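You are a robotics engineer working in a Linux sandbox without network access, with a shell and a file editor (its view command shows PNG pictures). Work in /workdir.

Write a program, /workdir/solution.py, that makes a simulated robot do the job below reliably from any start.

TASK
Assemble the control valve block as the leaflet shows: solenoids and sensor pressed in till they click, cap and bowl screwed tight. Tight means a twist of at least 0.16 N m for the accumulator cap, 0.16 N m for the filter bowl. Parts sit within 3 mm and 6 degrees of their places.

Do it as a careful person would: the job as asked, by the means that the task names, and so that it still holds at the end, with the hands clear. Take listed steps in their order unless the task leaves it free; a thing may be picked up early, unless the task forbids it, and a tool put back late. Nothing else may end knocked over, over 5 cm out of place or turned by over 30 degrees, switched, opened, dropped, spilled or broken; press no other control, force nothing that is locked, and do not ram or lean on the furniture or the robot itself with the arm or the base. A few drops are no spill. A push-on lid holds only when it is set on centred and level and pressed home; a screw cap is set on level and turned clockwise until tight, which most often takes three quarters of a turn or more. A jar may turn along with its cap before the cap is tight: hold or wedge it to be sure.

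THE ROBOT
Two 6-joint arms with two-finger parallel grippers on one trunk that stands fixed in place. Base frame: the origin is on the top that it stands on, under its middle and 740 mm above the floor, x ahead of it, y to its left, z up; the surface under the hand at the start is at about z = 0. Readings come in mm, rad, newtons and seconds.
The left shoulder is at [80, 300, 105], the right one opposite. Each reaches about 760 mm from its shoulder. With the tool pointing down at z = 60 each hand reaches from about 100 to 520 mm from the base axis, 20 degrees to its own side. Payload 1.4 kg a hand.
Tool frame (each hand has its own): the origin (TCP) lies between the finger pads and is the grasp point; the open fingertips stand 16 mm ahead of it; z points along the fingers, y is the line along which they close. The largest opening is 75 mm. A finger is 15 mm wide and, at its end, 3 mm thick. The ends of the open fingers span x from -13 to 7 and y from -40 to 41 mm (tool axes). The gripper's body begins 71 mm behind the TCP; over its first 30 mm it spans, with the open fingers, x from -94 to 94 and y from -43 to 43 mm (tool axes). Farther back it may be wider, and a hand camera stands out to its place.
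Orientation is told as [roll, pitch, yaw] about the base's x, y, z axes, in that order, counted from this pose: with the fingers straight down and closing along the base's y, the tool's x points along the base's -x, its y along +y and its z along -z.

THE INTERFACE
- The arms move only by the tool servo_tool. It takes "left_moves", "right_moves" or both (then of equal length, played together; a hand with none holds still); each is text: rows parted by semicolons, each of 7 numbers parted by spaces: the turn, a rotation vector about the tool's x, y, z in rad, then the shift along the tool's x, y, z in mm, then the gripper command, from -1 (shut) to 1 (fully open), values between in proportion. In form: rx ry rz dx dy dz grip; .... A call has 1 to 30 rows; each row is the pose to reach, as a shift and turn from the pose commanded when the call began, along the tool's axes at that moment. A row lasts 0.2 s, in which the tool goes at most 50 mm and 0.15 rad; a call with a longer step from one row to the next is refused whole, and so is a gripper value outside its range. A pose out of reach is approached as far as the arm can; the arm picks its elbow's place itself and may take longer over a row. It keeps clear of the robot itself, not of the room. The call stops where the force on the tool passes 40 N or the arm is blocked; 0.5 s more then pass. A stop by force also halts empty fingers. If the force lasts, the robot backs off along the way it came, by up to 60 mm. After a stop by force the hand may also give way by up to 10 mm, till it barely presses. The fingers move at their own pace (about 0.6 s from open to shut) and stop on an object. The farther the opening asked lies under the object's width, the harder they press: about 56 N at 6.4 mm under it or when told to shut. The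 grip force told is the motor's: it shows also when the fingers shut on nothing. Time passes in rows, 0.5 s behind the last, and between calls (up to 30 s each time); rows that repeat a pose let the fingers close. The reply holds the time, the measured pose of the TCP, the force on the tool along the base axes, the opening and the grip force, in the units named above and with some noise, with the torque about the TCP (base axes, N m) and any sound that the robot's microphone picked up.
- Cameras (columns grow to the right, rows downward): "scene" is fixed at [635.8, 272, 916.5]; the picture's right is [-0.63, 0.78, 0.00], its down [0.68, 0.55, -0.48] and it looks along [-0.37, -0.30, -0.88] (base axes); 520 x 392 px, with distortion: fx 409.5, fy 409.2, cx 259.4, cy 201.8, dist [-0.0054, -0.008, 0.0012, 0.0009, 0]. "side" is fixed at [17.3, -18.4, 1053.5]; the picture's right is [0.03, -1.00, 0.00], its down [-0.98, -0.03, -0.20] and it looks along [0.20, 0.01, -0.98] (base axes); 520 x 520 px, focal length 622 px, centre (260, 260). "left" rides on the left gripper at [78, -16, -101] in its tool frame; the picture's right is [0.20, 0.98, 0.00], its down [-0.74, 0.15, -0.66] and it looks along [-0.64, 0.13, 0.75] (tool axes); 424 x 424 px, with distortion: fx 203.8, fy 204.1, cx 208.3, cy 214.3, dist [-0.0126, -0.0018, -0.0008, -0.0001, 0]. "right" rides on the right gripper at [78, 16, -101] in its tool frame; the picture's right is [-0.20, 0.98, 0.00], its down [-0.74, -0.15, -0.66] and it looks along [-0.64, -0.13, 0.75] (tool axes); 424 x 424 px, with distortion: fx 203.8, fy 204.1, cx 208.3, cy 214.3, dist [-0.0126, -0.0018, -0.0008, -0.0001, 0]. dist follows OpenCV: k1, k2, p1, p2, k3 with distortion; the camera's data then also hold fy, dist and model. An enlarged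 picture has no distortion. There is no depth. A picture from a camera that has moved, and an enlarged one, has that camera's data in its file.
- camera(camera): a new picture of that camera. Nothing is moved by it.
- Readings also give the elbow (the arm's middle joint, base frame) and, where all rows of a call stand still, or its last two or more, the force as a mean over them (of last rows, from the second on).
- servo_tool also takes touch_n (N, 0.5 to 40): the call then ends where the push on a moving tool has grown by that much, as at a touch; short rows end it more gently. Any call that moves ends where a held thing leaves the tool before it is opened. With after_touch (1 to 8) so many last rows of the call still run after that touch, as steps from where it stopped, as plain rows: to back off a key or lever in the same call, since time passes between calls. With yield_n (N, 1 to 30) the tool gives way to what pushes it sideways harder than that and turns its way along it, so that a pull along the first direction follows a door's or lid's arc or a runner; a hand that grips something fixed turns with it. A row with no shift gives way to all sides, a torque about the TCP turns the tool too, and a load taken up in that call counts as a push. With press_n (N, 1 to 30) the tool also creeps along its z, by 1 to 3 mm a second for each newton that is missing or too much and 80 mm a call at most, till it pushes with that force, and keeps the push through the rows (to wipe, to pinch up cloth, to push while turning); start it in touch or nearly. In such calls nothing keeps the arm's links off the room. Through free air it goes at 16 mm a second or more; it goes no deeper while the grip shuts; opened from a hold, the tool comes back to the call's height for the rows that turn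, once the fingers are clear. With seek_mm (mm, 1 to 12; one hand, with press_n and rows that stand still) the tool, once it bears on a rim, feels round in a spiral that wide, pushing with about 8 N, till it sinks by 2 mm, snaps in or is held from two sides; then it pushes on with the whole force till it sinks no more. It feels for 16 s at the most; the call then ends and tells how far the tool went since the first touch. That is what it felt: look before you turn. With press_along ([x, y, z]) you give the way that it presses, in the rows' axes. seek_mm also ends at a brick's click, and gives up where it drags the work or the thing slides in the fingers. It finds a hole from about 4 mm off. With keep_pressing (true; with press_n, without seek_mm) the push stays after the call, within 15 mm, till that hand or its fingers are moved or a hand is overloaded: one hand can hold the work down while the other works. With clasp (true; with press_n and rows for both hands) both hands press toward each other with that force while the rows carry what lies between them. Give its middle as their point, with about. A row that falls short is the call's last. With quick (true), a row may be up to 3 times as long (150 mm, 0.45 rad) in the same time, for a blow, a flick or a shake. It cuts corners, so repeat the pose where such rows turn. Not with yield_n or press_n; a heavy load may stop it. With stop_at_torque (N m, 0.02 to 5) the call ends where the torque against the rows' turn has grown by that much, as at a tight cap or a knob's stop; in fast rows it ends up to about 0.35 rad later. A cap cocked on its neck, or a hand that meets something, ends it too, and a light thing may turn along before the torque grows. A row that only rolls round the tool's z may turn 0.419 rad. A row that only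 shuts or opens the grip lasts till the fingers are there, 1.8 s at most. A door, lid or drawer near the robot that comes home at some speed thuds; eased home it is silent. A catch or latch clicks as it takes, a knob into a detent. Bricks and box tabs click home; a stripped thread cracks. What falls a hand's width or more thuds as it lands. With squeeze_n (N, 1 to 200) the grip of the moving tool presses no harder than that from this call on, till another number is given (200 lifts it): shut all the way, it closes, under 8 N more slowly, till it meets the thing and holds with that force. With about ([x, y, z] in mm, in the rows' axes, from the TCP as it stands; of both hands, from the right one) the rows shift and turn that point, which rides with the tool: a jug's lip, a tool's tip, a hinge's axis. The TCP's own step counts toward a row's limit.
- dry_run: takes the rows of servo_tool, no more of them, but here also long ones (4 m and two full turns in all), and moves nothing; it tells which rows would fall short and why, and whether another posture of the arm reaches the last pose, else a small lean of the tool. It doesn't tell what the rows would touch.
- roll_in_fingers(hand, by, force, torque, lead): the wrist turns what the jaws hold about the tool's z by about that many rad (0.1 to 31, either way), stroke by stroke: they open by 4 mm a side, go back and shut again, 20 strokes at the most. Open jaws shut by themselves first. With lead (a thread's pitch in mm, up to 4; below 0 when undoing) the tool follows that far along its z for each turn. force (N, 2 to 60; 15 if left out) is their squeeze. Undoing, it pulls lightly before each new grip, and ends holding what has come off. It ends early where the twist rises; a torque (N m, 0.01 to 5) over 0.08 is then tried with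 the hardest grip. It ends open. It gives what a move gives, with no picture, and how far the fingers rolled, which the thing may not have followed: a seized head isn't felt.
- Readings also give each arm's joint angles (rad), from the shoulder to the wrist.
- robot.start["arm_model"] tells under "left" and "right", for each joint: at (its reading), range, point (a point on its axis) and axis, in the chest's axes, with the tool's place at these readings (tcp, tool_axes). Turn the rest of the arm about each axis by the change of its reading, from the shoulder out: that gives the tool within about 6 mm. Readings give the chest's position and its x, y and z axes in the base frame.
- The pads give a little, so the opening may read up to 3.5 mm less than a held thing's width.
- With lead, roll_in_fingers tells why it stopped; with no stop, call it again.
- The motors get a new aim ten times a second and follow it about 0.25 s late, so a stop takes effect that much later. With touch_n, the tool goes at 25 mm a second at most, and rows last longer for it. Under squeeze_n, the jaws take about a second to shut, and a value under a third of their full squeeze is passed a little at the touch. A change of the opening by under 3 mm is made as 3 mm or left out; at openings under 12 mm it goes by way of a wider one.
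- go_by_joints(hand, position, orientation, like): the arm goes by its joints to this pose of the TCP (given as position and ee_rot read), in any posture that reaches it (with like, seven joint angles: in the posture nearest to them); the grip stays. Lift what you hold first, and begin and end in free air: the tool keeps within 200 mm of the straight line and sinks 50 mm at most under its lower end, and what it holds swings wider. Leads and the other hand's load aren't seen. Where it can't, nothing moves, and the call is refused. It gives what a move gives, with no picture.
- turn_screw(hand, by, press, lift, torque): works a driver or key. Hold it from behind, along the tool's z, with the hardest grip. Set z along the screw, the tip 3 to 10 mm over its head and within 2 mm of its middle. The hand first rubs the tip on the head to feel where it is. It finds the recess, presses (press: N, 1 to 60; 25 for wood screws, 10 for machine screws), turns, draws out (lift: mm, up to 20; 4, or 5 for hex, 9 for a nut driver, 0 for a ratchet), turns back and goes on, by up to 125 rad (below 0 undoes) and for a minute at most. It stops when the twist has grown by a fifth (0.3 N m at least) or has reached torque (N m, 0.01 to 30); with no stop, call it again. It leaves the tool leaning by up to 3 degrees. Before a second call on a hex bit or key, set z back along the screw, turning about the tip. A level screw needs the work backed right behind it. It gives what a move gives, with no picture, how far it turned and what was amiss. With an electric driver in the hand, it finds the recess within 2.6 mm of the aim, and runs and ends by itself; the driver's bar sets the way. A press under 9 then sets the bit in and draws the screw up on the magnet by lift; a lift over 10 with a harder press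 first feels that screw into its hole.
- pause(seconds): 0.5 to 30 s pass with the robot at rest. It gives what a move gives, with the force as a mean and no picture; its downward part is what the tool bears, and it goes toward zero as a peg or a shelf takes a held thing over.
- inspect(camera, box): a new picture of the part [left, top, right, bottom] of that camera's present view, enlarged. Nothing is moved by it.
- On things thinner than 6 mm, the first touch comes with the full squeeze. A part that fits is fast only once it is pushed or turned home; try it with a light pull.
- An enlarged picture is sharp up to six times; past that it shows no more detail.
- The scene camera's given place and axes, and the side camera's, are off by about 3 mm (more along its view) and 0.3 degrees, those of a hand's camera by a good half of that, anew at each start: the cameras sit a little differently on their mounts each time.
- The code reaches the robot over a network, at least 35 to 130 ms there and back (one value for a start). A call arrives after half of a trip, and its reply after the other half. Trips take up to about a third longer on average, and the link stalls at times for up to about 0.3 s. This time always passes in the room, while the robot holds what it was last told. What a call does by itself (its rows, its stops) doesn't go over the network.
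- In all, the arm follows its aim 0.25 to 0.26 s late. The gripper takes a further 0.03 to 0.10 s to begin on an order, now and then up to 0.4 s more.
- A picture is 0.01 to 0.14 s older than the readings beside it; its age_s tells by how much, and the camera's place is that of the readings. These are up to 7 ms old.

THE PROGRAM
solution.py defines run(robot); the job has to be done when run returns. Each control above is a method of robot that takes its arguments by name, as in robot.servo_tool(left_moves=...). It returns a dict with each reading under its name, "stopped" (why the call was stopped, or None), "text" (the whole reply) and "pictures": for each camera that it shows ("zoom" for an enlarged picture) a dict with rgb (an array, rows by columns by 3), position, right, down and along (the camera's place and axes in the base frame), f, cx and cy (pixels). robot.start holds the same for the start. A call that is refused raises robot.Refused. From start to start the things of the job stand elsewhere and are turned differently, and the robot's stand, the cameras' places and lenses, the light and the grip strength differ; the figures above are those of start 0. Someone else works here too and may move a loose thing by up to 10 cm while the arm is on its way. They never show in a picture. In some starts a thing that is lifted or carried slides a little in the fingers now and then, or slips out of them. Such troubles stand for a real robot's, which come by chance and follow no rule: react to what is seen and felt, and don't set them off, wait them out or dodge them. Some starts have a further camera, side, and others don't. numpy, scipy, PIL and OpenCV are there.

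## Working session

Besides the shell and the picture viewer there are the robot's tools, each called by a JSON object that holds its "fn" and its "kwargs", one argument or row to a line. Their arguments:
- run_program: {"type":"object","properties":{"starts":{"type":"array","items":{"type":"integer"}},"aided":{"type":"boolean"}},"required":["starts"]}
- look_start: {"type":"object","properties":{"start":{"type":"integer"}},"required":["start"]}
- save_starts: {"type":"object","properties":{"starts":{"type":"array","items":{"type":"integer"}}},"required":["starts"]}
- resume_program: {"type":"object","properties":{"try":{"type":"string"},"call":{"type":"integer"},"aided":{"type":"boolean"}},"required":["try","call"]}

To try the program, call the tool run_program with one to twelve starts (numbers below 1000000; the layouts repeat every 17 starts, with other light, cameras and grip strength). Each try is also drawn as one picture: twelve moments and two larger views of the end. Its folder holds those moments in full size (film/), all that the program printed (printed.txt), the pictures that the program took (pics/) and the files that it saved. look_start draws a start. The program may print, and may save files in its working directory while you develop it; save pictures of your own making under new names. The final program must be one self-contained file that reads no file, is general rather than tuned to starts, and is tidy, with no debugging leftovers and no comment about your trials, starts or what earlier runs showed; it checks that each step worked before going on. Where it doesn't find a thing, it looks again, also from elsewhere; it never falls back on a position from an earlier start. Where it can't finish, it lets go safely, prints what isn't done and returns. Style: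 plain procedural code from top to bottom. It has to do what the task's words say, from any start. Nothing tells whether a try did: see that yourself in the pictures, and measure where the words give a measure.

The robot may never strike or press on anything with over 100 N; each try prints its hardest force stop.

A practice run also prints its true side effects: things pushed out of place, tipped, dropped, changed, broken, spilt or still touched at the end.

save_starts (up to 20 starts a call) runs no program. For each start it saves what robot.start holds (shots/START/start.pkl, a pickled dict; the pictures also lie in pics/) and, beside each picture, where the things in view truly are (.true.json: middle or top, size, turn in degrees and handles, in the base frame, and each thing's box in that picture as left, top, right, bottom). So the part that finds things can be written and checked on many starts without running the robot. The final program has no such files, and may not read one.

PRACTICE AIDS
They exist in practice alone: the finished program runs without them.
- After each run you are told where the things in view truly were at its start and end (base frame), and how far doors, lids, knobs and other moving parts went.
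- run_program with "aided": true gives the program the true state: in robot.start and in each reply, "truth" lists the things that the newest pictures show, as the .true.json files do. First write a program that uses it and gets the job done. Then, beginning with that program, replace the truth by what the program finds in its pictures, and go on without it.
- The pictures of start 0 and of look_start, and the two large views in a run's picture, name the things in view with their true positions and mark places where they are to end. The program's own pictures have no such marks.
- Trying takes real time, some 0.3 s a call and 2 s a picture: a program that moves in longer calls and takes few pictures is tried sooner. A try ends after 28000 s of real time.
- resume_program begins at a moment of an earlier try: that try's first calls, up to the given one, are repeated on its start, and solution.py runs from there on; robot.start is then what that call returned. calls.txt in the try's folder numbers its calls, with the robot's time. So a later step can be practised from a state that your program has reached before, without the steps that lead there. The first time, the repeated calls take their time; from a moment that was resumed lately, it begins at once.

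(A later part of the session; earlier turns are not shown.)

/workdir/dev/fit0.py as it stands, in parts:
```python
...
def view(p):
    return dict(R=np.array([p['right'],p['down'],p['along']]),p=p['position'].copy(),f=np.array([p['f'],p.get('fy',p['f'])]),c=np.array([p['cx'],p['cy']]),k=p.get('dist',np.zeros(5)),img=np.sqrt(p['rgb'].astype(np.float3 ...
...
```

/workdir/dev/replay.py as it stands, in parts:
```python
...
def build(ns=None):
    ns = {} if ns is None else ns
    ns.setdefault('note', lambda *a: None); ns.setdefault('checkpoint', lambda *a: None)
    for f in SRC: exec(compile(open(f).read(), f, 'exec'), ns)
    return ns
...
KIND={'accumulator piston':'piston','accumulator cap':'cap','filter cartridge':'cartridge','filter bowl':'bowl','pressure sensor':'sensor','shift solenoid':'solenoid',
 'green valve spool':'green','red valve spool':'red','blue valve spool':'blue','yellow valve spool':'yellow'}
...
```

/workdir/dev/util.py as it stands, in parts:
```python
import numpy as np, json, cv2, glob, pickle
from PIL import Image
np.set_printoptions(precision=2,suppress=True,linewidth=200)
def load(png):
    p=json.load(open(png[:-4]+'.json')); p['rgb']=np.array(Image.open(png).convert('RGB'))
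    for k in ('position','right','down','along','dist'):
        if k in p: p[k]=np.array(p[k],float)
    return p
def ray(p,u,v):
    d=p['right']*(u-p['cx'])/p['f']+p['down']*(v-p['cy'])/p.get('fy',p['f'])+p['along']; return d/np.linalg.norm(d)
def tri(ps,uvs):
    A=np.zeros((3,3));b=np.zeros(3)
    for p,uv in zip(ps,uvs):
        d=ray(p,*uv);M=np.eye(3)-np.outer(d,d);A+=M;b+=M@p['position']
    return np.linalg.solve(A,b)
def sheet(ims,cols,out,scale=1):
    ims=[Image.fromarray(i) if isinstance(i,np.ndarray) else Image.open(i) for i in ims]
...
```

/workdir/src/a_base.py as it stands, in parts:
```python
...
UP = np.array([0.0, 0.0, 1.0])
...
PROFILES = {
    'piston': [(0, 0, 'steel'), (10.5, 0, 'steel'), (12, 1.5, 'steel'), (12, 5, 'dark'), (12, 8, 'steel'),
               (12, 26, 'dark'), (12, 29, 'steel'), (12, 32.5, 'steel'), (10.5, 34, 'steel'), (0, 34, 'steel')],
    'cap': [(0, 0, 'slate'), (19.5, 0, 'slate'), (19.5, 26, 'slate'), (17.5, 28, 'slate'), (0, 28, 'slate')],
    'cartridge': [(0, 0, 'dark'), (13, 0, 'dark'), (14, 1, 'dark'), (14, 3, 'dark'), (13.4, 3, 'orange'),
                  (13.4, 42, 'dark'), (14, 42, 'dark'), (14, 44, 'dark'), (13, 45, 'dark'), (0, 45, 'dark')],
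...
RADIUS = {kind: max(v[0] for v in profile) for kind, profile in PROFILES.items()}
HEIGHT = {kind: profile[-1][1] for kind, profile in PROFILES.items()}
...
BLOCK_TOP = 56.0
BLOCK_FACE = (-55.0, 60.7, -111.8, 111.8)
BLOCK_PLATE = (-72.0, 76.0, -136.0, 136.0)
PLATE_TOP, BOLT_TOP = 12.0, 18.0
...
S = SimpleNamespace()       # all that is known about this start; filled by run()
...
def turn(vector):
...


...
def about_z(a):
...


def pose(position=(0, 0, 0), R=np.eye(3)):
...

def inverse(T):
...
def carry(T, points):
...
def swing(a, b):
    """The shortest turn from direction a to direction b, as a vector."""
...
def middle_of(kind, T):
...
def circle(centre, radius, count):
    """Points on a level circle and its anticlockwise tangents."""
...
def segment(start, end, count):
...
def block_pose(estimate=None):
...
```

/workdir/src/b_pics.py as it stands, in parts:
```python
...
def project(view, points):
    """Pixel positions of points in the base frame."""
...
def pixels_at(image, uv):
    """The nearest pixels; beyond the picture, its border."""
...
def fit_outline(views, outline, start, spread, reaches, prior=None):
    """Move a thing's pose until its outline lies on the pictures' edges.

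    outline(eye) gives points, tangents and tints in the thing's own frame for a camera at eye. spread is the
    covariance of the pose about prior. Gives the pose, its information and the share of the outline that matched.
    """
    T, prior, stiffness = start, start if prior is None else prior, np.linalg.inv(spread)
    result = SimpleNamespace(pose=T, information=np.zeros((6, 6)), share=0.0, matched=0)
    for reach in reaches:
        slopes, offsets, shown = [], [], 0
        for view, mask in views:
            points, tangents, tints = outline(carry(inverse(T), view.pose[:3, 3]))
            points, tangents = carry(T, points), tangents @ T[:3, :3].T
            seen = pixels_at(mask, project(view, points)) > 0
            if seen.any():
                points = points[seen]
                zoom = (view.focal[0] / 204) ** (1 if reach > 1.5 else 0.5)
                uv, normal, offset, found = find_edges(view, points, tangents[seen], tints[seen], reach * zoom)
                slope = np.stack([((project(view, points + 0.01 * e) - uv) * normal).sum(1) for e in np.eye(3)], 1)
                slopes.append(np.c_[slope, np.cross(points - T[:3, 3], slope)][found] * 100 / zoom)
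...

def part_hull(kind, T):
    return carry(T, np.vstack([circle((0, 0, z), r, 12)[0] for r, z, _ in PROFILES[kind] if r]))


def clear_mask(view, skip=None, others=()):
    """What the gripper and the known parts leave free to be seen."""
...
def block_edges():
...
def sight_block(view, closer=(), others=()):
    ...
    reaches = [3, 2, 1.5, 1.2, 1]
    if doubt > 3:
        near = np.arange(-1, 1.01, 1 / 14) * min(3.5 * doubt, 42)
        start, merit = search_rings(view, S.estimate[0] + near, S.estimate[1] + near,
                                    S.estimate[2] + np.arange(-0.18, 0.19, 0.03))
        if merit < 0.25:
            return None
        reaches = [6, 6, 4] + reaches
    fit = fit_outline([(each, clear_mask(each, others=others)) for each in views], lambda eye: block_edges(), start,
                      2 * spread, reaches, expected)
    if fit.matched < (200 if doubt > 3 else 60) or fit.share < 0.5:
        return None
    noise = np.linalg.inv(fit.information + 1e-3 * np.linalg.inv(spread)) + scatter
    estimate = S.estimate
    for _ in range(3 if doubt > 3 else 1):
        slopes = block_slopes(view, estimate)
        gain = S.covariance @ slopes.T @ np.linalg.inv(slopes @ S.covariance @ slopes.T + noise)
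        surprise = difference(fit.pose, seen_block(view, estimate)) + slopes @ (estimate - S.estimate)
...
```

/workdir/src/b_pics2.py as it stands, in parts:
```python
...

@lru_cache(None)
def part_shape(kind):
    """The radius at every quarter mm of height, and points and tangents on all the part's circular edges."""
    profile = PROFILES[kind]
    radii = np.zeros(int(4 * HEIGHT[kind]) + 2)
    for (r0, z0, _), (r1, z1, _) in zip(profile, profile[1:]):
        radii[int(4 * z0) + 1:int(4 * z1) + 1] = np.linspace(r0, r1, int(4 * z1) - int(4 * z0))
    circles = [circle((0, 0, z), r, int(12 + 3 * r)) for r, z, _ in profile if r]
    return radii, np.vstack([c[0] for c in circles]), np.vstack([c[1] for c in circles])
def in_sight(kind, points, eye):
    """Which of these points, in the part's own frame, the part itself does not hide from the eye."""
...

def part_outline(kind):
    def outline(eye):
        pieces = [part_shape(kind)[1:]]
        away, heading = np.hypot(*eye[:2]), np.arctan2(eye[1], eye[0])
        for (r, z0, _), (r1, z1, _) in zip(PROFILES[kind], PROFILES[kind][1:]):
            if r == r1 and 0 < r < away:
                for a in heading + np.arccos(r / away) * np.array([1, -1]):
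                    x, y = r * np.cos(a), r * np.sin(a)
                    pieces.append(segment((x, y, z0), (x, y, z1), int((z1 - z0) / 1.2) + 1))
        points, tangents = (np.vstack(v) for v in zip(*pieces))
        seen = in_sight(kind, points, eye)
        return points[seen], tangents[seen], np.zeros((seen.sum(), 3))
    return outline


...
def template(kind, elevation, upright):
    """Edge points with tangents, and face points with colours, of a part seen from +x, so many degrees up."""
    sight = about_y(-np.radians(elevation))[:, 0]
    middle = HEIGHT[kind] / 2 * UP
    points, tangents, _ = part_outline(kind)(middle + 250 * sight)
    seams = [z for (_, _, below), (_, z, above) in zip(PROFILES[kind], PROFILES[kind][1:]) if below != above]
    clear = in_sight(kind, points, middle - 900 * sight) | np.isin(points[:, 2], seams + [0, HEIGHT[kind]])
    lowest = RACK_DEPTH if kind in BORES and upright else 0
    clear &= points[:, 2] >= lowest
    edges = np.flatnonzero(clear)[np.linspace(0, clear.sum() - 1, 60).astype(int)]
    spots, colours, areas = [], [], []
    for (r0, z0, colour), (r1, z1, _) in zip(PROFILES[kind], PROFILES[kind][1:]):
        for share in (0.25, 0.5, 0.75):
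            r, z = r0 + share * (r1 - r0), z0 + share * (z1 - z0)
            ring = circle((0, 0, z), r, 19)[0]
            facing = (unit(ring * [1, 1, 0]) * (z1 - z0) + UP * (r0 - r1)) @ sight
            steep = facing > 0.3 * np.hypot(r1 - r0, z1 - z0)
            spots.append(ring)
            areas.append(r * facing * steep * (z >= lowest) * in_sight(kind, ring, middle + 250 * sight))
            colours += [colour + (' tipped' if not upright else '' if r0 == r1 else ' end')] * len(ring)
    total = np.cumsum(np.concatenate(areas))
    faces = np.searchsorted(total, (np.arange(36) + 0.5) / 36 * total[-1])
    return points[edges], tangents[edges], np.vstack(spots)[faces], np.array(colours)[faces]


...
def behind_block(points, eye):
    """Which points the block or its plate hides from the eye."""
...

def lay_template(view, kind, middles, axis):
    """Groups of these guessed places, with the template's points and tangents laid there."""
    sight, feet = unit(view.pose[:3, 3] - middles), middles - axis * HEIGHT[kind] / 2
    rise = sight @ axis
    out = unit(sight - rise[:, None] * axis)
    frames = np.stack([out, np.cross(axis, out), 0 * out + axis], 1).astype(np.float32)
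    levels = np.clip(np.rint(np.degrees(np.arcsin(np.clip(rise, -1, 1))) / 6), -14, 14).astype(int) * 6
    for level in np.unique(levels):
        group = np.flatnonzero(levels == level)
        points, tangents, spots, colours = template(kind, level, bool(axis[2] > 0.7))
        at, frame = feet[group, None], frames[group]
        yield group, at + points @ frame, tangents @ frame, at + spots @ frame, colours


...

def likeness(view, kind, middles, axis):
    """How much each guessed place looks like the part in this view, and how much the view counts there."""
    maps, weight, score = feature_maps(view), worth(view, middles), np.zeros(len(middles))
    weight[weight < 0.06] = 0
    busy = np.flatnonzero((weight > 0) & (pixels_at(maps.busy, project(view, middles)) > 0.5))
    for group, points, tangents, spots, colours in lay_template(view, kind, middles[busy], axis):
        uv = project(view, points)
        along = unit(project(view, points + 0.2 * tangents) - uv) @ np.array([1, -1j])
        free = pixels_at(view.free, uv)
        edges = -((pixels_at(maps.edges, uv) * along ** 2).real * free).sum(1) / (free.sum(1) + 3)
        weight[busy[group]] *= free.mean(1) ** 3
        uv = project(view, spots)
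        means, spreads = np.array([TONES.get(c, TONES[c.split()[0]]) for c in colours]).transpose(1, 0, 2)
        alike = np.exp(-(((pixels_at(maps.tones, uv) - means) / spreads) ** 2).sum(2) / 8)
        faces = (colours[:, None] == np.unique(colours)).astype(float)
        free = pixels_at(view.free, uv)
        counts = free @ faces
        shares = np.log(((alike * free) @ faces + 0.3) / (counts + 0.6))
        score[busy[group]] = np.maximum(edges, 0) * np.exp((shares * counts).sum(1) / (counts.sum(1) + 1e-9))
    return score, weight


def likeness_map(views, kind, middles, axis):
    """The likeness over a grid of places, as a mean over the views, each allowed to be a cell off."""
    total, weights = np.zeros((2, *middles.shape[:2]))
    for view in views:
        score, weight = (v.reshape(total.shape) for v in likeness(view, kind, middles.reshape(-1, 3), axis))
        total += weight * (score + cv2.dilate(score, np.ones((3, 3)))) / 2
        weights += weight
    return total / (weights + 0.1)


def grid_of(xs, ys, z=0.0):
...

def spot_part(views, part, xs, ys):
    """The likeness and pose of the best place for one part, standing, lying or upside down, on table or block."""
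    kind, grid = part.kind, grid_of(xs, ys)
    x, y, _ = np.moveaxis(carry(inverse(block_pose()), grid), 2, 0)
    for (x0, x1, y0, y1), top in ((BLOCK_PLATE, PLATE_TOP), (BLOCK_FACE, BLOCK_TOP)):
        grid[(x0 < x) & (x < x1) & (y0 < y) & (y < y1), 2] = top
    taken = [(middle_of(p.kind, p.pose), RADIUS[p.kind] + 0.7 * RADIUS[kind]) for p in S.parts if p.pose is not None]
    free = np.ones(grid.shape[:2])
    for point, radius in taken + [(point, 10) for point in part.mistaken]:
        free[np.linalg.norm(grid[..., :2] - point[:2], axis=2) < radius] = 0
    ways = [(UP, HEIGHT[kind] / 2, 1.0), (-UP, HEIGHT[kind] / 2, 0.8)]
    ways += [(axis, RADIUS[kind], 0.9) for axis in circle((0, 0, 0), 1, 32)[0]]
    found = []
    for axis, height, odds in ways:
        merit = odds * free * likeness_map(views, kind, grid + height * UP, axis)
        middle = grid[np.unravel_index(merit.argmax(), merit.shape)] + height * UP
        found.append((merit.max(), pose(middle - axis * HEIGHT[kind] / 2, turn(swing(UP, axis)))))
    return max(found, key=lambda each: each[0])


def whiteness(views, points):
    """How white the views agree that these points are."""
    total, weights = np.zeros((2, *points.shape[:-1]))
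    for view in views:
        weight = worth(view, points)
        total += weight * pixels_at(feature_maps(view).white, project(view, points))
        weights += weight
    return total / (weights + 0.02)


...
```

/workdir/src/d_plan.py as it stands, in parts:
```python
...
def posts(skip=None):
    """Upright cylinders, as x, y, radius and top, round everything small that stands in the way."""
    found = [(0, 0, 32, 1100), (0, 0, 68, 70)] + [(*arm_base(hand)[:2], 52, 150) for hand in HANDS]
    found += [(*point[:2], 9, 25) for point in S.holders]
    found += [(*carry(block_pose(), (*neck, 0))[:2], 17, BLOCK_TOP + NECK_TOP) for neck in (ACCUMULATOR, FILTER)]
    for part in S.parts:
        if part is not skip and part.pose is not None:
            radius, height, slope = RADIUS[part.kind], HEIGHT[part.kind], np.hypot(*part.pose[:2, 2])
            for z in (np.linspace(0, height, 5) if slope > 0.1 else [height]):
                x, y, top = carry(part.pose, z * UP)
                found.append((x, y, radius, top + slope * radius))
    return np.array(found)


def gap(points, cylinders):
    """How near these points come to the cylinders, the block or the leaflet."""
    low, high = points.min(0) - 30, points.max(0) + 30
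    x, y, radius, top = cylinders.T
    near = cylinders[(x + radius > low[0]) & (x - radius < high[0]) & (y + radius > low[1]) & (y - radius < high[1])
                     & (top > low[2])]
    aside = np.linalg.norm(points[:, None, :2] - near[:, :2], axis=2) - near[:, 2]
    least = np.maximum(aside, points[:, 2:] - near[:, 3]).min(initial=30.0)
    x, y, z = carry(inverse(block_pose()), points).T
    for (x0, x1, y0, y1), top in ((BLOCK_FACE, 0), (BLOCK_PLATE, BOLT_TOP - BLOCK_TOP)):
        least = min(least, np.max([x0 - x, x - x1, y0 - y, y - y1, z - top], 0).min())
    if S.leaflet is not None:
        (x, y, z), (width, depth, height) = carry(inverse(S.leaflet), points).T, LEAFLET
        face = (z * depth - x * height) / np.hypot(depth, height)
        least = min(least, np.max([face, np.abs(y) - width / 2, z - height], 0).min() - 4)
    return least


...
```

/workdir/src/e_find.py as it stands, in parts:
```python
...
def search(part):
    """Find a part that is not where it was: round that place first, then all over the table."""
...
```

```bash
cd /workdir; awk '$1>=255 && $1<=330' runs/016_start0/notes.txt | cut -c1-170 | head -90
```

```text
255 hold change [0.24 0.53 0.23] [-0.06 -0.12  0.02] share 0.81 134 w 26.5
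255 regard [ 0.74 -0.74 -0.01 -0.    0.06 -0.22]
256    settle [ 0.69 -0.55 -1.51  0.1   0.23  0.11]
258 hold change [ 0.08  0.01 -0.04] [ 0.01  0.11 -0.  ] share 0.77 125 w 26.5
258 regard [ 0.12 -0.22 -0.08 -0.01  0.06 -0.06]
259    settle [-0.2   0.77  1.11  0.01 -0.21  0.03]
260    settle [ 0.3   0.38  1.02  0.17 -0.21 -0.1 ]
260    lower [-0.3  -0.38 -1.02] lag -1.0 [-0.1  0.  -0.5]
261    lower [ 0.83  0.49 -3.65] lag 0.3 [0.6 1.4 1.2]
262    lower [ 1.24  1.07 -4.56] lag 3.4 [ 0.2 -0.1  2.3]
263    lower [ 1.14  0.57 -5.06] lag 6.9 [ 0.7 -0.1  4.2]
263 level 8.9 STALL
265    settle [-0.83 -0.75 -1.63 -0.2   0.3  -0.19]
266    settle [ 0.13 -0.03  1.24  0.01 -0.05  0.01]
268 hold change [-0.11 -0.11 -0.01] [-0.06  0.05  0.02] share 0.80 131 w 26.5
268 regard [ 0.12 -0.15  0.07  0.    0.05 -0.04]
269    settle [ 0.64 -0.34  0.37  0.08 -0.07 -0.07]
270    settle [ 0.12  0.25  1.35  0.01 -0.14  0.23]
270    lower [-0.12 -0.25 -1.35] lag -1.3 [ 0.4 -0.4 -0.7]
271    lower [ 0.28  0.04 -1.35] lag 2.6 [ 0.6 -0.3  0.9]
272    lower [ 0.22  0.69 -5.37] lag 2.6 [ 0.1 -0.3  0.6]
273    lower [ 0.33  0.59 -5.88] lag 6.1 [-0.1 -0.2  4.2]
273 level 8.1 STALL
275    settle [-0.37  1.05  1.05  0.23 -0.07 -0.19]
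276    settle [-0.04 -0.07 -1.25 -0.42 -0.01  0.04]
278 hold change [-0.18  0.25 -0.06] [-0.06 -0.05  0.02] share 0.82 133 w 26.5
278 regard [ 0.42 -0.39 -0.04  0.01  0.03 -0.09]
279    settle [ 0.11  0.38 -1.84  0.15  0.3   0.1 ]
280    settle [ 0.2  -0.11 -0.06 -0.08  0.08  0.03]
280    lower [-0.2   0.11  0.06] lag 0.1 [-0.4 -1.1 -1. ]
281    lower [ 0.73  0.38 -2.55] lag 1.5 [ 1.4  2.6 -0.5]
282    lower [ 0.35  0.76 -4.26] lag 3.7 [-0.5  0.9  3.1]
283    lower [ 0.45  0.76 -4.46] lag 7.5 [-0.2  0.6  5.5]
283 level 9.5 STALL
285    settle [ 0.11 -0.01  0.53  0.   -0.08 -0.08]
287 hold change [ 0.3   0.18 -0.05] [-0.04  0.01  0.01] share 0.79 130 w 26.5
287 regard [-0.65  0.43  0.03  0.    0.04  0.08]
288    settle [ 0.23 -0.34 -0.71 -0.26 -0.01  0.13]
288    lower [-0.23  0.34  0.71] lag 0.7 [-0.2  0.2 -0.9]
289    lower [ 0.51  0.12 -2.38] lag 1.6 [-0.9 -0.1 -0.8]
290    lower [ 0.53 -0.1  -4.48] lag 3.5 [1.2 0.1 4.2]
291    lower [ 0.63  0.69 -4.41] lag 7.6 [-0.3 -0.1  4.8]
291 level 9.6 STALL
293    settle [-1.28 -0.55 -0.12  0.08  0.09  0.01]
294    settle [ 0.11 -0.34  1.54 -0.1  -0.33 -0.04]
296 hold change [-0.23 -0.29 -0.02] [ 0.12 -0.02 -0.05] share 0.78 127 w 26.5
296 regard [ 0.37 -0.29  0.    0.01  0.02 -0.08]
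297    settle [-0.08  0.74  1.04  0.45 -0.03  0.01]
298    settle [-0.06 -0.57  0.31 -0.28 -0.2   0.05]
299    settle [ 0.44  0.43  0.03  0.14 -0.1  -0.2 ]
300    settle [-0.35 -0.08 -1.35 -0.13  0.18  0.08]
300    lower [0.35 0.08 1.35] lag 1.4 [ 0.1  0.9 -0.3]
301    lower [ 0.29 -0.36 -2.95] lag 1.1 [-0.6  0.   0.1]
302    lower [ 0.12  0.41 -5.36] lag 2.6 [-0.1 -1.1  0.1]
303    lower [ 0.86 -0.12 -9.26] lag 2.7 [ 0.5 -0.5  0.6]
304    lower [  0.3    0.44 -12.37] lag 3.4 [1.6 0.5 0.2]
304 level 1.6 
309 seat cartridge [-0.21  0.18 -0.04] [-0.07  0.11] share 0.79 134
309 ===== bowl left [ 0.43  0.12  2.05  0.6   1.57 -0.  ] []
313 examine bowl merit 0.60 moved [-0.19 -1.06  0.58] at [366.81 159.09  26.58] [-0.01 -0.    1.  ] share 0.81 203
314    settle [ 0.52 -0.28  0.04  0.18 -0.29 -0.03]
317 examine bowl merit 0.64 moved [ 0.31 -0.15 -0.28] at [367.11 158.93  26.3 ] [-0.01 -0.    1.  ] share 0.87 211
318    settle [-0.63 -0.5   0.51  0.04  0.25  0.12]
319    settle [-0.92 -0.11 -0.61 -0.07 -0.01 -0.17]
320    settle [-0.44  0.69  0.62  0.22 -0.   -0.06]
321    settle [ 0.25  0.37 -0.22 -0.32  0.09  0.13]
322 width 44.2
324 hold change [ 0.3  -0.31  0.  ] [ 0.02  0.18 -0.  ] share 0.96 135 w 44.2
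327 hold change [ 0.19  0.59 -0.45] [-0.01  0.04  0.  ] share 0.93 136 w 44.2
327 regard [-0.2  -0.09 -0.27  0.08  0.02 -0.  ]
328    settle [ 0.5  -0.84  1.63 -0.44 -0.24 -0.04]
330 hold change [-0.07 -0.25  0.05] [-0.02 -0.06  0.01] share 0.96 139 w 44.2
330 regard [-0.2  -0.18 -0.06  0.03 -0.   -0.04]
```

```bash
cd /workdir; grep -B4 -A4 "press" runs/016_start3/notes.txt | cut -c1-170 | head -70; grep -c . runs/016_start3/calls.txt; cat dev/t13.py
```

```text
443    lower [ 0.2  -0.4  -4.87] lag -0.9 [ 0.3  1.5 -0.6]
444    lower [-0.04  0.4  -8.27] lag -0.3 [ 0.3  1.4 -0.2]
445    lower [  0.31   0.3  -11.07] lag -0.3 [0.9 1.9 0.1]
445 level -7.1 
446 press 18 [-0.29 -1.6  -5.86] [-1.2 -2.4 15.4] 
447    !! None False heard: snap 16.4 [-4.4 -5.1 20.8]
447 press 24 [-0.57  0.5  -1.83] [-4.4 -5.1 20.8] heard: snap
449    !! stopped in row 1 (right hand): the force on the tool passed its limit at 40 N (the readings are from after the stop); the commanded pose is now the measured one
452 seat sensor [ 0.01 -0.01  0.41] [-0.19  0.01] share 0.86 194
452 ===== green left [ 1.   -0.74  2.57  1.02  1.81  0.68] []
456 examine green merit 0.63 moved [ 1.39 -0.51 -1.11] at [146.39 196.32  26.89] [ 0. -0.  1.] share 0.82 215
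--
617    lower [  0.77  -0.24 -21.46] lag 2.5 [ 1.2 -0.7 -0.8]
618    lower [  0.24  -0.14 -24.77] lag 1.8 [ 0.7  0.1 -0.7]
618 level -4.8 
619    !! None False heard: snap 27.2 [-0.5 -0.5 16.6]
619 press 18 [-0.41 -0.05 -2.5 ] [-0.5 -0.5 16.6] heard: snap
621    !! stopped in row 2 (left hand): the force on the tool passed its limit at 40 N (the readings are from after the stop); the commanded pose is now the measured one 
624 seat solenoid [-0.1   0.    1.84] [-1.1   0.19] share 0.82 187
624 ===== solenoid left [ 1.14  0.3   1.84  0.63  1.57 -0.  ] []
627 examine solenoid merit 0.56 moved [ 1.69 -0.33 -0.68] at [224.69 -52.5   25.82] [-0.  0.  1.] share 0.78 202
--
651    lower [  0.21  -0.04 -21.86] lag 2.1 [0.2 0.5 0.3]
652    lower [ -0.27  -0.93 -23.67] lag 2.5 [ 0.6  0.5 -0.6]
652 level -3.7 
653    !! None False heard: snap 27.2 [-1.6  1.7 17.6]
653 press 18 [-0.27  0.52 -3.67] [-1.6  1.7 17.6] heard: snap
656    !! None True  36.4 [-0.4  0.4 -0.8]
658 seat solenoid [-0.09 -0.27  0.13] [-0.08  0.37] share 0.76 111
658 ===== solenoid right [ 0.69  0.05  2.17  0.48  1.33 -0.47] []
662 examine solenoid merit 0.50 moved [ 2.17  2.14 -0.41] at [309.17 -65.03  26.09] [-0.  0.  1.] share 0.70 188
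--
689    lower [  0.74   0.08 -21.96] lag 5.5 [-0.5  0.2  2.5]
690    lower [  0.35   0.38 -22.56] lag 6.9 [1.3 1.5 4.1]
690 level -2.6 
691    !! None False heard: snap 27.2 [-3.1 -3.3 13.1]
691 press 18 [ 0.48 -0.42 -5.59] [-3.1 -3.3 13.1] heard: snap
694    !! None True  36.4 [-1.  -1.7 -0.2]
696 seat solenoid [ 0.46  0.51 -0.17] [0.32 0.33] share 0.77 108
696 ===== solenoid left [ 1.24  0.6   1.4   0.77  1.57 -0.  ] []
700 examine solenoid merit 0.50 moved [ 0.71  0.44 -0.72] at [ 211.71 -141.73   25.78] [-0.  0.  1.] share 0.80 207
--
722    lower [  0.56   0.07 -22.4 ] lag 1.6 [-0.6 -0.4  0.6]
723    lower [ -0.5   -1.12 -24.21] lag 1.8 [ 0.1 -0.1  0.4]
723 level -4.2 
724    !! None False heard: snap 27.2 [-2.6  4.3 16.5]
724 press 18 [ 0.23  0.3  -3.35] [-2.6  4.3 16.5] heard: snap
726    !! None True  36.4 [-0.6  0.6  7.2]
727    !! None True  36.4 [-1.5  2.  -1.2]
729 seat solenoid [ 0.05 -0.47  0.27] [-0.23  0.33] share 0.75 183
730
from replay import *
ns=build(globals())
d=pickle.load(open('../runs/014_start3/state_122.pkl','rb')); vars(S).update(d)
for p in S.parts: p.mistaken=[]; p.seen=False
rng=np.random.default_rng(0)
for kind,place in STEPS[2:]:
    part=[p for p in S.parts if p.kind==kind and not p.fitted][0]; seat=seat_of(kind,place); T0=part.pose
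    t=time.time(); r=plan_carry(part,seat); print(kind,T0[:2,3],'direct',r and r[0],'%.1f'%(time.time()-t),end=' | ')
    for a in (0,1.2,2.4,3.14,-2,-.8,None):
        axis=-UP if a is None else np.array([np.cos(a),np.sin(a),0]); mid=np.r_[T0[:2,3],HEIGHT[kind]/2 if a is None else RADIUS[kind]]
        part.pose=pose(mid-axis*HEIGHT[kind]/2,turn(swing(UP,axis))); t=time.time()
        for n in (1,2,3):
            r=plan_shift(part,seat,n)
            if r: break
        print(n if r else 'X', r[0][0] if r else '','%.1fs'%(time.time()-t),end=', ',flush=True)
    part.pose=T0; print()
    if kind=='solenoid': break
```

```bash
cd /workdir; grep -c STALL runs/016_*/notes.txt; python3 - <<'E'
import json,glob,pickle,numpy as np
print(glob.glob('shots/8/pics/*'))
for t in json.load(open('shots/8/pics/000_scene.true.json')) if True else []:
    print(t if isinstance(t,str) else {k:v for k,v in t.items() if k!='box'})
for s in (0,3,5,8):
    f=sorted(glob.glob('runs/016_start%d/state_*.pkl'%s),key=lambda f:int(f.split('_')[-1][:-4]))[0]
    d=pickle.load(open(f,'rb')); print(s,d['estimate'][:3].round(2),d['leaflet'][:2,3].round(1),np.arctan2(d['leaflet'][1,0],d['leaflet'][0,0]).round(2))
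E
```

```text
runs/016_start0/notes.txt:4
runs/016_start3/notes.txt:0
runs/016_start5/notes.txt:0
runs/016_start8/notes.txt:0
['shots/8/pics/000_scene.png', 'shots/8/pics/000_left.json', 'shots/8/pics/000_left.png', 'shots/8/pics/000_side.true.json', 'shots/8/pics/000_scene.json', 'shots/8/pics/000_scene.true.json', 'shots/8/pics/000_right.true.json', 'shots/8/pics/000_right.png', 'shots/8/pics/000_left.true.json', 'shots/8/pics/000_side.json', 'shots/8/pics/000_right.json', 'shots/8/pics/000_side.png']
time_s
things
0 [ 3.0835e+02 -4.4850e+01  1.0000e-02] [ 498.3 -124.9] 0.07
3 [311.93 147.83  -0.  ] [548.9 122.8] 0.14
5 [302.78  49.67  -0.  ] [532.8  84.7] -0.03
8 [313.24 -48.38   0.  ] [500.2 -13.4] 0.14
```

```bash
cd /workdir; python3 - <<'E'
import json,glob,pickle,numpy as np
seen={}
for f in glob.glob('shots/8/pics/*.true.json'):
    for t in json.load(open(f))['things']: seen[(t['name'],tuple(t.get('centre',t.get('top',[]))))]=t
for t in seen.values(): print({k:v for k,v in t.items() if k!='box'})
E
head -c 1500 runs/016_start8/printed.txt
```

```text
{'name': 'green valve spool', 'centre': [405.0, 198.0, 28.0], 'size': [14.0, 14.0, 56.0], 'yaw': -21.0, 'tilt': 0, 'foot_top_z': [0.0, 56.0]}
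{'name': 'red valve spool', 'centre': [260.0, 275.0, 32.0], 'size': [10.0, 10.0, 56.0], 'yaw': -90.0, 'tilt': 0, 'foot_top_z': [4.0, 60.0]}
{'name': 'blue valve spool', 'centre': [382.0, 235.0, 28.0], 'size': [16.0, 16.0, 56.0], 'yaw': 150.0, 'tilt': 0, 'foot_top_z': [0.0, 56.0]}
{'name': 'yellow valve spool', 'centre': [260.0, 235.0, 32.0], 'size': [12.0, 12.0, 56.0], 'yaw': -90.0, 'tilt': 0, 'foot_top_z': [4.0, 60.0]}
{'name': 'accumulator piston', 'centre': [197.0, 77.0, 17.0], 'size': [24.0, 24.0, 34.0], 'yaw': -82.0, 'tilt': 0, 'foot_top_z': [0.0, 34.0]}
{'name': 'filter cartridge', 'centre': [423.0, 76.0, 23.0], 'size': [28.0, 28.0, 45.0], 'yaw': 134.0, 'tilt': 0, 'foot_top_z': [0.0, 45.0]}
{'name': 'shift solenoid', 'centre': [159.0, -49.0, 27.0], 'size': [28.0, 28.0, 53.0], 'yaw': -168.0, 'tilt': 0, 'foot_top_z': [0.0, 53.0]}
{'name': 'shift solenoid', 'centre': [319.0, -322.0, 27.0], 'size': [28.0, 28.0, 53.0], 'yaw': -95.0, 'tilt': 0, 'foot_top_z': [0.0, 53.0]}
{'name': 'shift solenoid', 'centre': [228.0, -267.0, 27.0], 'size': [28.0, 28.0, 53.0], 'yaw': -24.0, 'tilt': 0, 'foot_top_z': [0.0, 53.0]}
{'name': 'shift solenoid', 'centre': [308.0, -260.0, 27.0], 'size': [28.0, 28.0, 53.0], 'yaw': -173.0, 'tilt': 0, 'foot_top_z': [0.0, 53.0]}
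{'name': 'accumulator cap', 'centre': [139.0, 137.0, 14.0], 'size': [39.0, 39.0, 28.0], 'yaw': -140.0, 'tilt': 0, 'foot_top_z': [0.0, 28.0]}
{'name': 'filter bowl', 'centre': [533.0, 325.0, 26.0], 'size': [45.0, 45.0, 52.0], 'yaw': -63.0, 'tilt': 0, 'foot_top_z': [0.0, 52.0]}
{'name': 'pressure sensor', 'centre': [384.0, -57.0, 22.0], 'size': [21.0, 21.0, 44.0], 'yaw': -33.0, 'tilt': 13, 'foot_top_z': [-2.0, 46.0]}
{'name': 'small seal box', 'centre': [635.0, -470.0, 24.0], 'size': [70.0, 70.0, 40.0], 'yaw': -92.0, 'tilt': 0, 'foot_top_z': [4.0, 44.0]}
{'name': 'small seal bin', 'centre': [653.0, -470.0, 38.0], 'size': [97.0, 161.0, 75.0], 'yaw': -91.0, 'tilt': 0, 'foot_top_z': [0.0, 75.0]}
{'name': 'leaflet', 'centre': [594.0, 0.0, 133.0], 'size': [420.0, 193.0, 265.0], 'yaw': -82.0, 'tilt': 0, 'foot_top_z': [0.0, 265.0]}
272 the bowl is not where it was
445 the sensor is not where it was
469 the sensor cannot be reached
470 the sensor cannot be reached
471 the sensor cannot be reached
472 the sensor cannot be reached
473 the sensor cannot be reached
```

```bash
cd /workdir; mkdir -p dev/bak16 && cp src/*.py dev/bak16/ && python3 - <<'E'
import re
def sub(path, old, new, count=1):
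    s=open(path).read()
    assert s.count(old)>=1, (path, old)
    open(path,'w').write(s.replace(old,new) if count==0 else s.replace(old,new,count))

p='src/b_pics.py'
sub(p,"""    outline(eye) gives points, tangents and tints in the thing's own frame for a camera at eye. spread is the
    covariance of the pose about prior. Gives the pose, its information and the share of the outline that matched.""",
"""    outline(T, eye) gives points, tangents and tints in the thing's own frame for a camera at eye. spread is the
    covariance of the pose about prior. Gives the pose, its information and the share of the outline that matched.""")
sub(p,"outline(carry(inverse(T), view.pose[:3, 3]))","outline(T, view.pose[:3, 3])")
sub(p,"""    fit = fit_outline([(each, clear_mask(each, others=others)) for each in views], lambda eye: block_edges(), start,
                      2 * spread, reaches, expected)""","""    fit = fit_outline([(each, clear_mask(each, others=others)) for each in views], lambda T, eye: block_edges(),
                      start, 2 * spread, reaches, expected)""")
sub(p,"""def part_hull(kind, T):
    return carry(T, np.vstack([circle((0, 0, z), r, 12)[0] for r, z, _ in PROFILES[kind] if r]))
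""","""@lru_cache(None)
def rims(kind):
    return np.vstack([circle((0, 0, z), r, 12)[0] for r, z, _ in PROFILES[kind] if r])


def part_hull(kind, T):
    return carry(T, rims(kind))
""")

p='src/b_pics2.py'
sub(p,"""def part_outline(kind):
    def outline(eye):
        pieces = [part_shape(kind)[1:]]
        away, heading = np.hypot(*eye[:2]), np.arctan2(eye[1], eye[0])
        for (r, z0, _), (r1, z1, _) in zip(PROFILES[kind], PROFILES[kind][1:]):
            if r == r1 and 0 < r < away:
                for a in heading + np.arccos(r / away) * np.array([1, -1]):
                    x, y = r * np.cos(a), r * np.sin(a)
                    pieces.append(segment((x, y, z0), (x, y, z1), int((z1 - z0) / 1.2) + 1))
        points, tangents = (np.vstack(v) for v in zip(*pieces))
        seen = in_sight(kind, points, eye)
        return points[seen], tangents[seen], np.zeros((seen.sum(), 3))
    return outline
""","""def part_edges(kind, eye):
    \"\"\"Points and tangents on the edges that a part shows to an eye, all in its own frame.\"\"\"
    pieces = [part_shape(kind)[1:]]
    away, heading = np.hypot(*eye[:2]), np.arctan2(eye[1], eye[0])
    for (r, z0, _), (r1, z1, _) in zip(PROFILES[kind], PROFILES[kind][1:]):
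        if r == r1 and 0 < r < away:
            for a in heading + np.arccos(r / away) * np.array([1, -1]):
                x, y = r * np.cos(a), r * np.sin(a)
                pieces.append(segment((x, y, z0), (x, y, z1), int((z1 - z0) / 1.2) + 1))
    points, tangents = (np.vstack(v) for v in zip(*pieces))
    seen = in_sight(kind, points, eye)
    return points[seen], tangents[seen]


def part_outline(kind, lowest=0.0):
    \"\"\"A part's outline from some height up, without what the block hides.\"\"\"
    def outline(T, eye):
        points, tangents = part_edges(kind, carry(inverse(T), eye))
        seen = (points[:, 2] >= lowest) & ~behind_block(carry(T, points) + UP, eye)
        return points[seen], tangents[seen], np.zeros((seen.sum(), 3))
    return outline
""")
sub(p,"points, tangents, _ = part_outline(kind)(middle + 250 * sight)","points, tangents = part_edges(kind, middle + 250 * sight)")
sub(p,"""def lay_template(""","""def behind_parts(points, eye, skip):
    \"\"\"Which points the known parts hide from the eye.\"\"\"
    hidden, way = np.zeros(len(points), bool), eye - points
    run = np.hypot(way[:, 0], way[:, 1]) + 1e-6
    for x, y, radius, top in part_posts(skip):
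        to = [x, y] - points[:, :2]
        along = (to * way[:, :2]).sum(1) / run
        half = np.sqrt(np.maximum(radius ** 2 + along ** 2 - (to ** 2).sum(1), 0))
        hidden |= (half > 0) & (along > 0) & (points[:, 2] + way[:, 2] * (along - half) / run < top)
    return hidden


def part_posts(skip):
    \"\"\"Upright cylinders, as x, y, radius and top, round the known parts.\"\"\"
    found = []
    for part in S.parts:
        if part is not skip and part.pose is not None:
            radius, height, slope = RADIUS[part.kind], HEIGHT[part.kind], np.hypot(*part.pose[:2, 2])
            for z in (np.linspace(0, height, 5) if slope > 0.1 else [height]):
                x, y, top = carry(part.pose, z * UP)
                found.append((x, y, radius, top + slope * radius))
    return found


def uncovered(view, mask, points):
    \"\"\"Which points of these laid templates show in a view.\"\"\"
    eye, shown = view.pose[:3, 3], pixels_at(mask, project(view, points))
    near = behind_block(points[:, ::9] + UP, eye).any(1)
    shown[near] *= ~behind_block(points[near] + UP, eye)
    return shown


def lay_template(""")
sub(p,"def likeness(view, kind, middles, axis):","def likeness(view, mask, kind, middles, axis):")
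sub(p,"""        free = pixels_at(view.free, uv)
        edges =""","""        free = uncovered(view, mask, points)
        edges =""")
sub(p,"""        free = pixels_at(view.free, uv)
        counts""","""        free = uncovered(view, mask, spots)
        counts""")
sub(p,"def likeness_map(views, kind, middles, axis):","def likeness_map(views, kind, middles, axis, skip=None):")
sub(p,"""        score, weight = (v.reshape(total.shape) for v in likeness(view, kind, middles.reshape(-1, 3), axis))
""","""        found = likeness(view, clear_mask(view, skip), kind, middles.reshape(-1, 3), axis)
        score, weight = (v.reshape(total.shape) for v in found)
""")
s=open(p).read()
a=s.index("def spot_part(views, part"); b=s.index("def whiteness")
s=s[:a]+'''def surface_grid(xs, ys):
    """A grid laid over the table, the block's plate and its face."""
    grid = grid_of(xs, ys)
    x, y, _ = np.moveaxis(carry(inverse(block_pose()), grid), 2, 0)
    for (x0, x1, y0, y1), top in ((BLOCK_PLATE, PLATE_TOP), (BLOCK_FACE, BLOCK_TOP)):
        grid[(x0 < x) & (x < x1) & (y0 < y) & (y < y1), 2] = top
    return grid


def likely_poses(views, part, xs, ys):
    """Poses that look like one part, standing, lying or upside down, as (likeness, pose), the best first."""
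    kind, grid = part.kind, surface_grid(xs, ys)
    taken = [(middle_of(p.kind, p.pose), RADIUS[p.kind] + 0.7 * RADIUS[kind]) for p in S.parts if p.pose is not None]
    odds = np.where(grid[..., 2] < BLOCK_TOP, 1.0, 0.6)
    for point, radius in taken + [(point, 12) for point in part.mistaken]:
        odds[np.linalg.norm(grid[..., :2] - point[:2], axis=2) < radius] = 0
    ways = [(UP, HEIGHT[kind] / 2, 1.0), (-UP, HEIGHT[kind] / 2, 0.8)]
    ways += [(axis, RADIUS[kind], 0.9) for axis in circle((0, 0, 0), 1, 32)[0]]
    merits = np.array([share * odds * likeness_map(views, kind, grid + height * UP, axis)
                       for axis, height, share in ways])
    while True:
        way, *cell = np.unravel_index(merits.argmax(), merits.shape)
        axis, height, _ = ways[way]
        middle = grid[tuple(cell)] + height * UP
        yield merits.max(), pose(middle - axis * HEIGHT[kind] / 2, turn(swing(UP, axis)))
        apart = np.linalg.norm(grid[..., :2] - middle[:2], axis=2)
        merits[[abs(axis @ other) > 0.8 for other, _, _ in ways]] *= apart > 18


'''+s[b:]
open(p,'w').write(s)

p='src/d_plan.py'
s=open(p).read()
a=s.index("    for part in S.parts:\n        if part is not skip"); b=s.index("def gap(")
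s=s[:a]+"    return np.array(found + part_posts(skip))\n\n\n"+s[b:]
open(p,'w').write(s)
E
cat > dev/t14.py <<'E'
"""planner on the true layouts, in the order of the job"""
from replay import *
ns=build(globals())
d=pickle.load(open('../runs/016_start0/state_%s.pkl'%sorted(int(f.split('_')[-1][:-4]) for f in glob.glob('../runs/016_start0/state_*.pkl'))[0],'rb')); vars(S).update(d)
def layout(s):
    seen={}
    for f in glob.glob('../shots/%d/pics/*.true.json'%s):
        for t in json.load(open(f))['things']: seen[(t['name'],tuple(t.get('centre',t.get('top',[]))))]=t
    return list(seen.values())
SHIFT={}
def setup(s):
    th=layout(s); S.parts=[]; S.holders=np.zeros((0,3))
    for t in th:
        if t['name'] in KIND:
            k=KIND[t['name']]; c=np.array(t['centre'],float)
            S.parts.append(SimpleNamespace(kind=k,pose=pose(c-HEIGHT[k]/2*UP),last=c,mistaken=[],seen=False,fitted=False,tilt=t['tilt']))
        if t['name']=='leaflet':
            yaw=np.radians(t['yaw']+90); S.leaflet=pose(np.r_[t['centre'][:2],0]-about_z(yaw)@[96.5,0,0],about_z(yaw))
    y=[p for p in S.parts if p.kind=='yellow']
    return th
if __name__=='__main__':
  for s in range(17):
    th=setup(s); print(s,len(S.parts),[(p.kind,p.tilt,p.pose[:2,3]) for p in S.parts if p.tilt or p.kind=='yellow'], S.leaflet[:2,3])
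E
cd dev; python3 t14.py
```

```text
0 13 [('yellow', 0, array([260., 235.]))] [ 498.63 -130.05]
1 13 [('yellow', 0, array([260., 235.]))] [543.69  35.1 ]
2 13 [('yellow', 0, array([260., 335.]))] [543.69  35.1 ]
3 13 [('yellow', 0, array([260., 435.]))] [543.69  35.1 ]
4 13 [('yellow', 0, array([260., 235.]))] [512.56  24.63]
5 13 [('yellow', 0, array([260., 335.]))] [537.74  77.73]
6 13 [('yellow', 0, array([210., 185.]))] [ 469.79 -138.02]
7 13 [('yellow', 0, array([260., 235.]))] [513.5 -89. ]
8 13 [('yellow', 0, array([260., 235.])), ('sensor', 13, array([384., -57.]))] [498.44 -13.43]
9 13 [('yellow', 0, array([260., 335.]))] [498.44 -13.43]
10 13 [('yellow', 0, array([260., 135.]))] [507.61 -86.06]
11 13 [('yellow', 0, array([260., 535.]))] [529.63 245.95]
12 13 [('yellow', 0, array([260., 135.]))] [ 537.44 -143.43]
13 13 [('yellow', 0, array([260., 235.]))] [527.22 -74.76]
14 13 [('yellow', 0, array([260., 235.]))] [540.74 -47.73]
15 13 [('yellow', 0, array([260., 335.]))] [540.74 -47.73]
16 13 [('yellow', 0, array([260., 435.]))] [540.74 -47.73]
```

```bash
cd /workdir; python3 - <<'E'
import re,glob,numpy as np
for f in sorted(glob.glob('runs/016*/notes.txt')):
    cur=[];out=[]
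    for l in open(f):
        if ' screw ' in l: print(f[5:15],l.strip()[:60])
        m=re.search(r'turn (\S+) \[.*?\] (\S+) \[',l)
        if m: cur.append(float(m.group(2)))
        elif ' seat ' in l and cur: print('    n=%d med %.2f max %.2f'%(len(cur),np.median(cur),max(cur)), np.round(cur[-14:],2) if max(cur)>.3 else '', l.split('seat')[1].strip()[:32]); cur=[]
E
```

```text
016_start0 121 screw left 0.0 1.6 -1.6000000000000028
    n=11 med 0.03 max 0.08  cap [0.18 0.4  5.96] [0.05 0.16]
    n=11 med 0.05 max 0.09  cap [0.27 0.41 5.07] [-0.05  0.1
    n=11 med 0.04 max 0.06  cap [0.2  0.4  4.04] [-0.03  0.2
    n=11 med 0.05 max 0.09  cap [0.12 0.33 2.93] [0.12 0.11]
    n=11 med 0.05 max 0.07  cap [0.2  0.4  2.04] [0.06 0.15]
    n=16 med 0.15 max 0.65 [0.03 0.04 0.04 0.06 0.07 0.04 0.23 0.24 0.25 0.29 0.29 0.31 0.31 0.65] cap [-0.04  0.41  0.9 ] [-0.01  
016_start0 351 screw right 0.0 1.6 -1.6000000000000028
    n=11 med 0.06 max 0.08  bowl [-0.18  0.42  5.95] [-0.13 
    n=11 med 0.06 max 0.09  bowl [-0.21  0.45  5.06] [-0.18 
    n=11 med 0.06 max 0.10  bowl [-0.25  0.44  4.06] [-0.21 
    n=11 med 0.06 max 0.10  bowl [-0.25  0.44  2.97] [-0.17 
    n=11 med 0.07 max 0.10  bowl [-0.24  0.43  2.01] [-0.2  
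    n=16 med 0.15 max 0.80 [0.05 0.06 0.04 0.04 0.08 0.04 0.26 0.26 0.23 0.24 0.25 0.33 0.28 0.8 ] bowl [-0.37  0.36  1.15] [-0.2  
016_start3 109 screw left 0.0 1.6 -1.6000000000000028
    n=11 med 0.04 max 0.09  cap [-0.14  0.53  6.14] [-0.15  
    n=11 med 0.03 max 0.08  cap [-0.14  0.56  5.1 ] [-0.16  
    n=11 med 0.04 max 0.08  cap [-0.15  0.53  4.09] [-0.17  
    n=11 med 0.04 max 0.06  cap [-0.16  0.53  3.09] [-0.16  
    n=11 med 0.04 max 0.07  cap [-0.15  0.5   2.1 ] [-0.24  
    n=17 med 0.15 max 0.43 [0.01 0.07 0.04 0.07 0.1  0.18 0.18 0.15 0.3  0.25 0.3  0.31 0.34 0.43] cap [-0.17  0.57  1.34] [-0.3   
016_start3 301 screw left 0.0 1.6 -1.6000000000000028
    n=11 med 0.07 max 0.10  bowl [0.07 0.46 5.97] [-0.2   0.
    n=11 med 0.05 max 0.08  bowl [0.05 0.5  5.  ] [-0.16  0.
    n=11 med 0.05 max 0.07  bowl [-0.    0.43  3.85] [-0.16 
    n=11 med 0.05 max 0.09  bowl [0.04 0.46 2.87] [-0.1   0.
    n=11 med 0.04 max 0.06  bowl [0.01 0.47 1.83] [-0.14  0.
    n=17 med 0.13 max 0.55 [ 0.    0.06  0.02 -0.02  0.06  0.13  0.21  0.21  0.31  0.22  0.31  0.34
  0.27  0.55] bowl [-0.11  0.34  0.81] [-0.18 
016_start5 108 screw left 0.0 1.6 -1.6000000000000028
    n=11 med 0.03 max 0.08  cap [0.03 0.43 6.06] [-0.04  0.1
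    n=11 med 0.03 max 0.09  cap [-0.04  0.38  4.94] [0.04 0.
    n=11 med 0.04 max 0.07  cap [0.   0.41 4.04] [-0.07  0.2
    n=12 med 0.07 max 0.11  cap [-0.03  0.48  3.09] [-0.07  
    n=11 med 0.04 max 0.07  cap [-0.06  0.44  1.99] [-0.05  
    n=16 med 0.15 max 0.49 [0.01 0.05 0.06 0.05 0.03 0.08 0.23 0.22 0.24 0.27 0.27 0.27 0.36 0.49] cap [-0.16  0.49  1.11] [-0.11  
016_start5 291 screw left 0.0 1.6 -1.6000000000000028
    n=11 med 0.04 max 0.06  bowl [0.15 0.39 6.08] [-0.19  0.
    n=11 med 0.05 max 0.08  bowl [0.24 0.42 5.2 ] [-0.17  0.
    n=11 med 0.05 max 0.08  bowl [0.22 0.41 4.12] [-0.17  0.
    n=11 med 0.05 max 0.09  bowl [0.22 0.33 3.04] [-0.16  0.
    n=11 med 0.06 max 0.09  bowl [0.25 0.37 2.04] [-0.16  0.
    n=16 med 0.14 max 0.74 [0.   0.06 0.07 0.06 0.03 0.05 0.26 0.25 0.2  0.27 0.28 0.27 0.29 0.74] bowl [0.13 0.41 0.98] [-0.14  0.
016_start8 117 screw left 0.15 1.6 -1.6000000000000028
    n=11 med 0.05 max 0.08  cap [0.22 0.38 5.79] [-0.05  0.2
    n=11 med 0.02 max 0.08  cap [0.26 0.36 4.8 ] [-0.11  0.2
    n=11 med 0.03 max 0.10  cap [0.16 0.29 3.69] [-0.01  0.2
    n=11 med 0.04 max 0.06  cap [0.14 0.26 2.65] [-0.05  0.3
    n=11 med 0.04 max 0.08  cap [0.16 0.31 1.67] [-0.05  0.2
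    n=16 med 0.14 max 0.49 [0.03 0.04 0.06 0.06 0.01 0.07 0.26 0.21 0.27 0.29 0.22 0.34 0.29 0.49] cap [-0.07  0.24  0.68] [-0.03  
016_start8 321 screw right 0.0 1.6 -1.6000000000000028
    n=11 med 0.05 max 0.07  bowl [-0.17  0.6   6.16] [-0.11 
    n=11 med 0.04 max 0.06  bowl [-0.15  0.52  5.05] [-0.1  
    n=11 med 0.05 max 0.09  bowl [-0.09  0.47  3.91] [-0.08 
    n=11 med 0.04 max 0.06  bowl [-0.08  0.41  2.68] [0.14 0
    n=11 med 0.06 max 0.09  bowl [-0.14  0.41  1.86] [-0.06 
    n=15 med 0.07 max 0.48 [0.07 0.04 0.03 0.06 0.07 0.06 0.03 0.23 0.27 0.25 0.27 0.3  0.29 0.48] bowl [-0.29  0.36  1.01] [-0.16 
```

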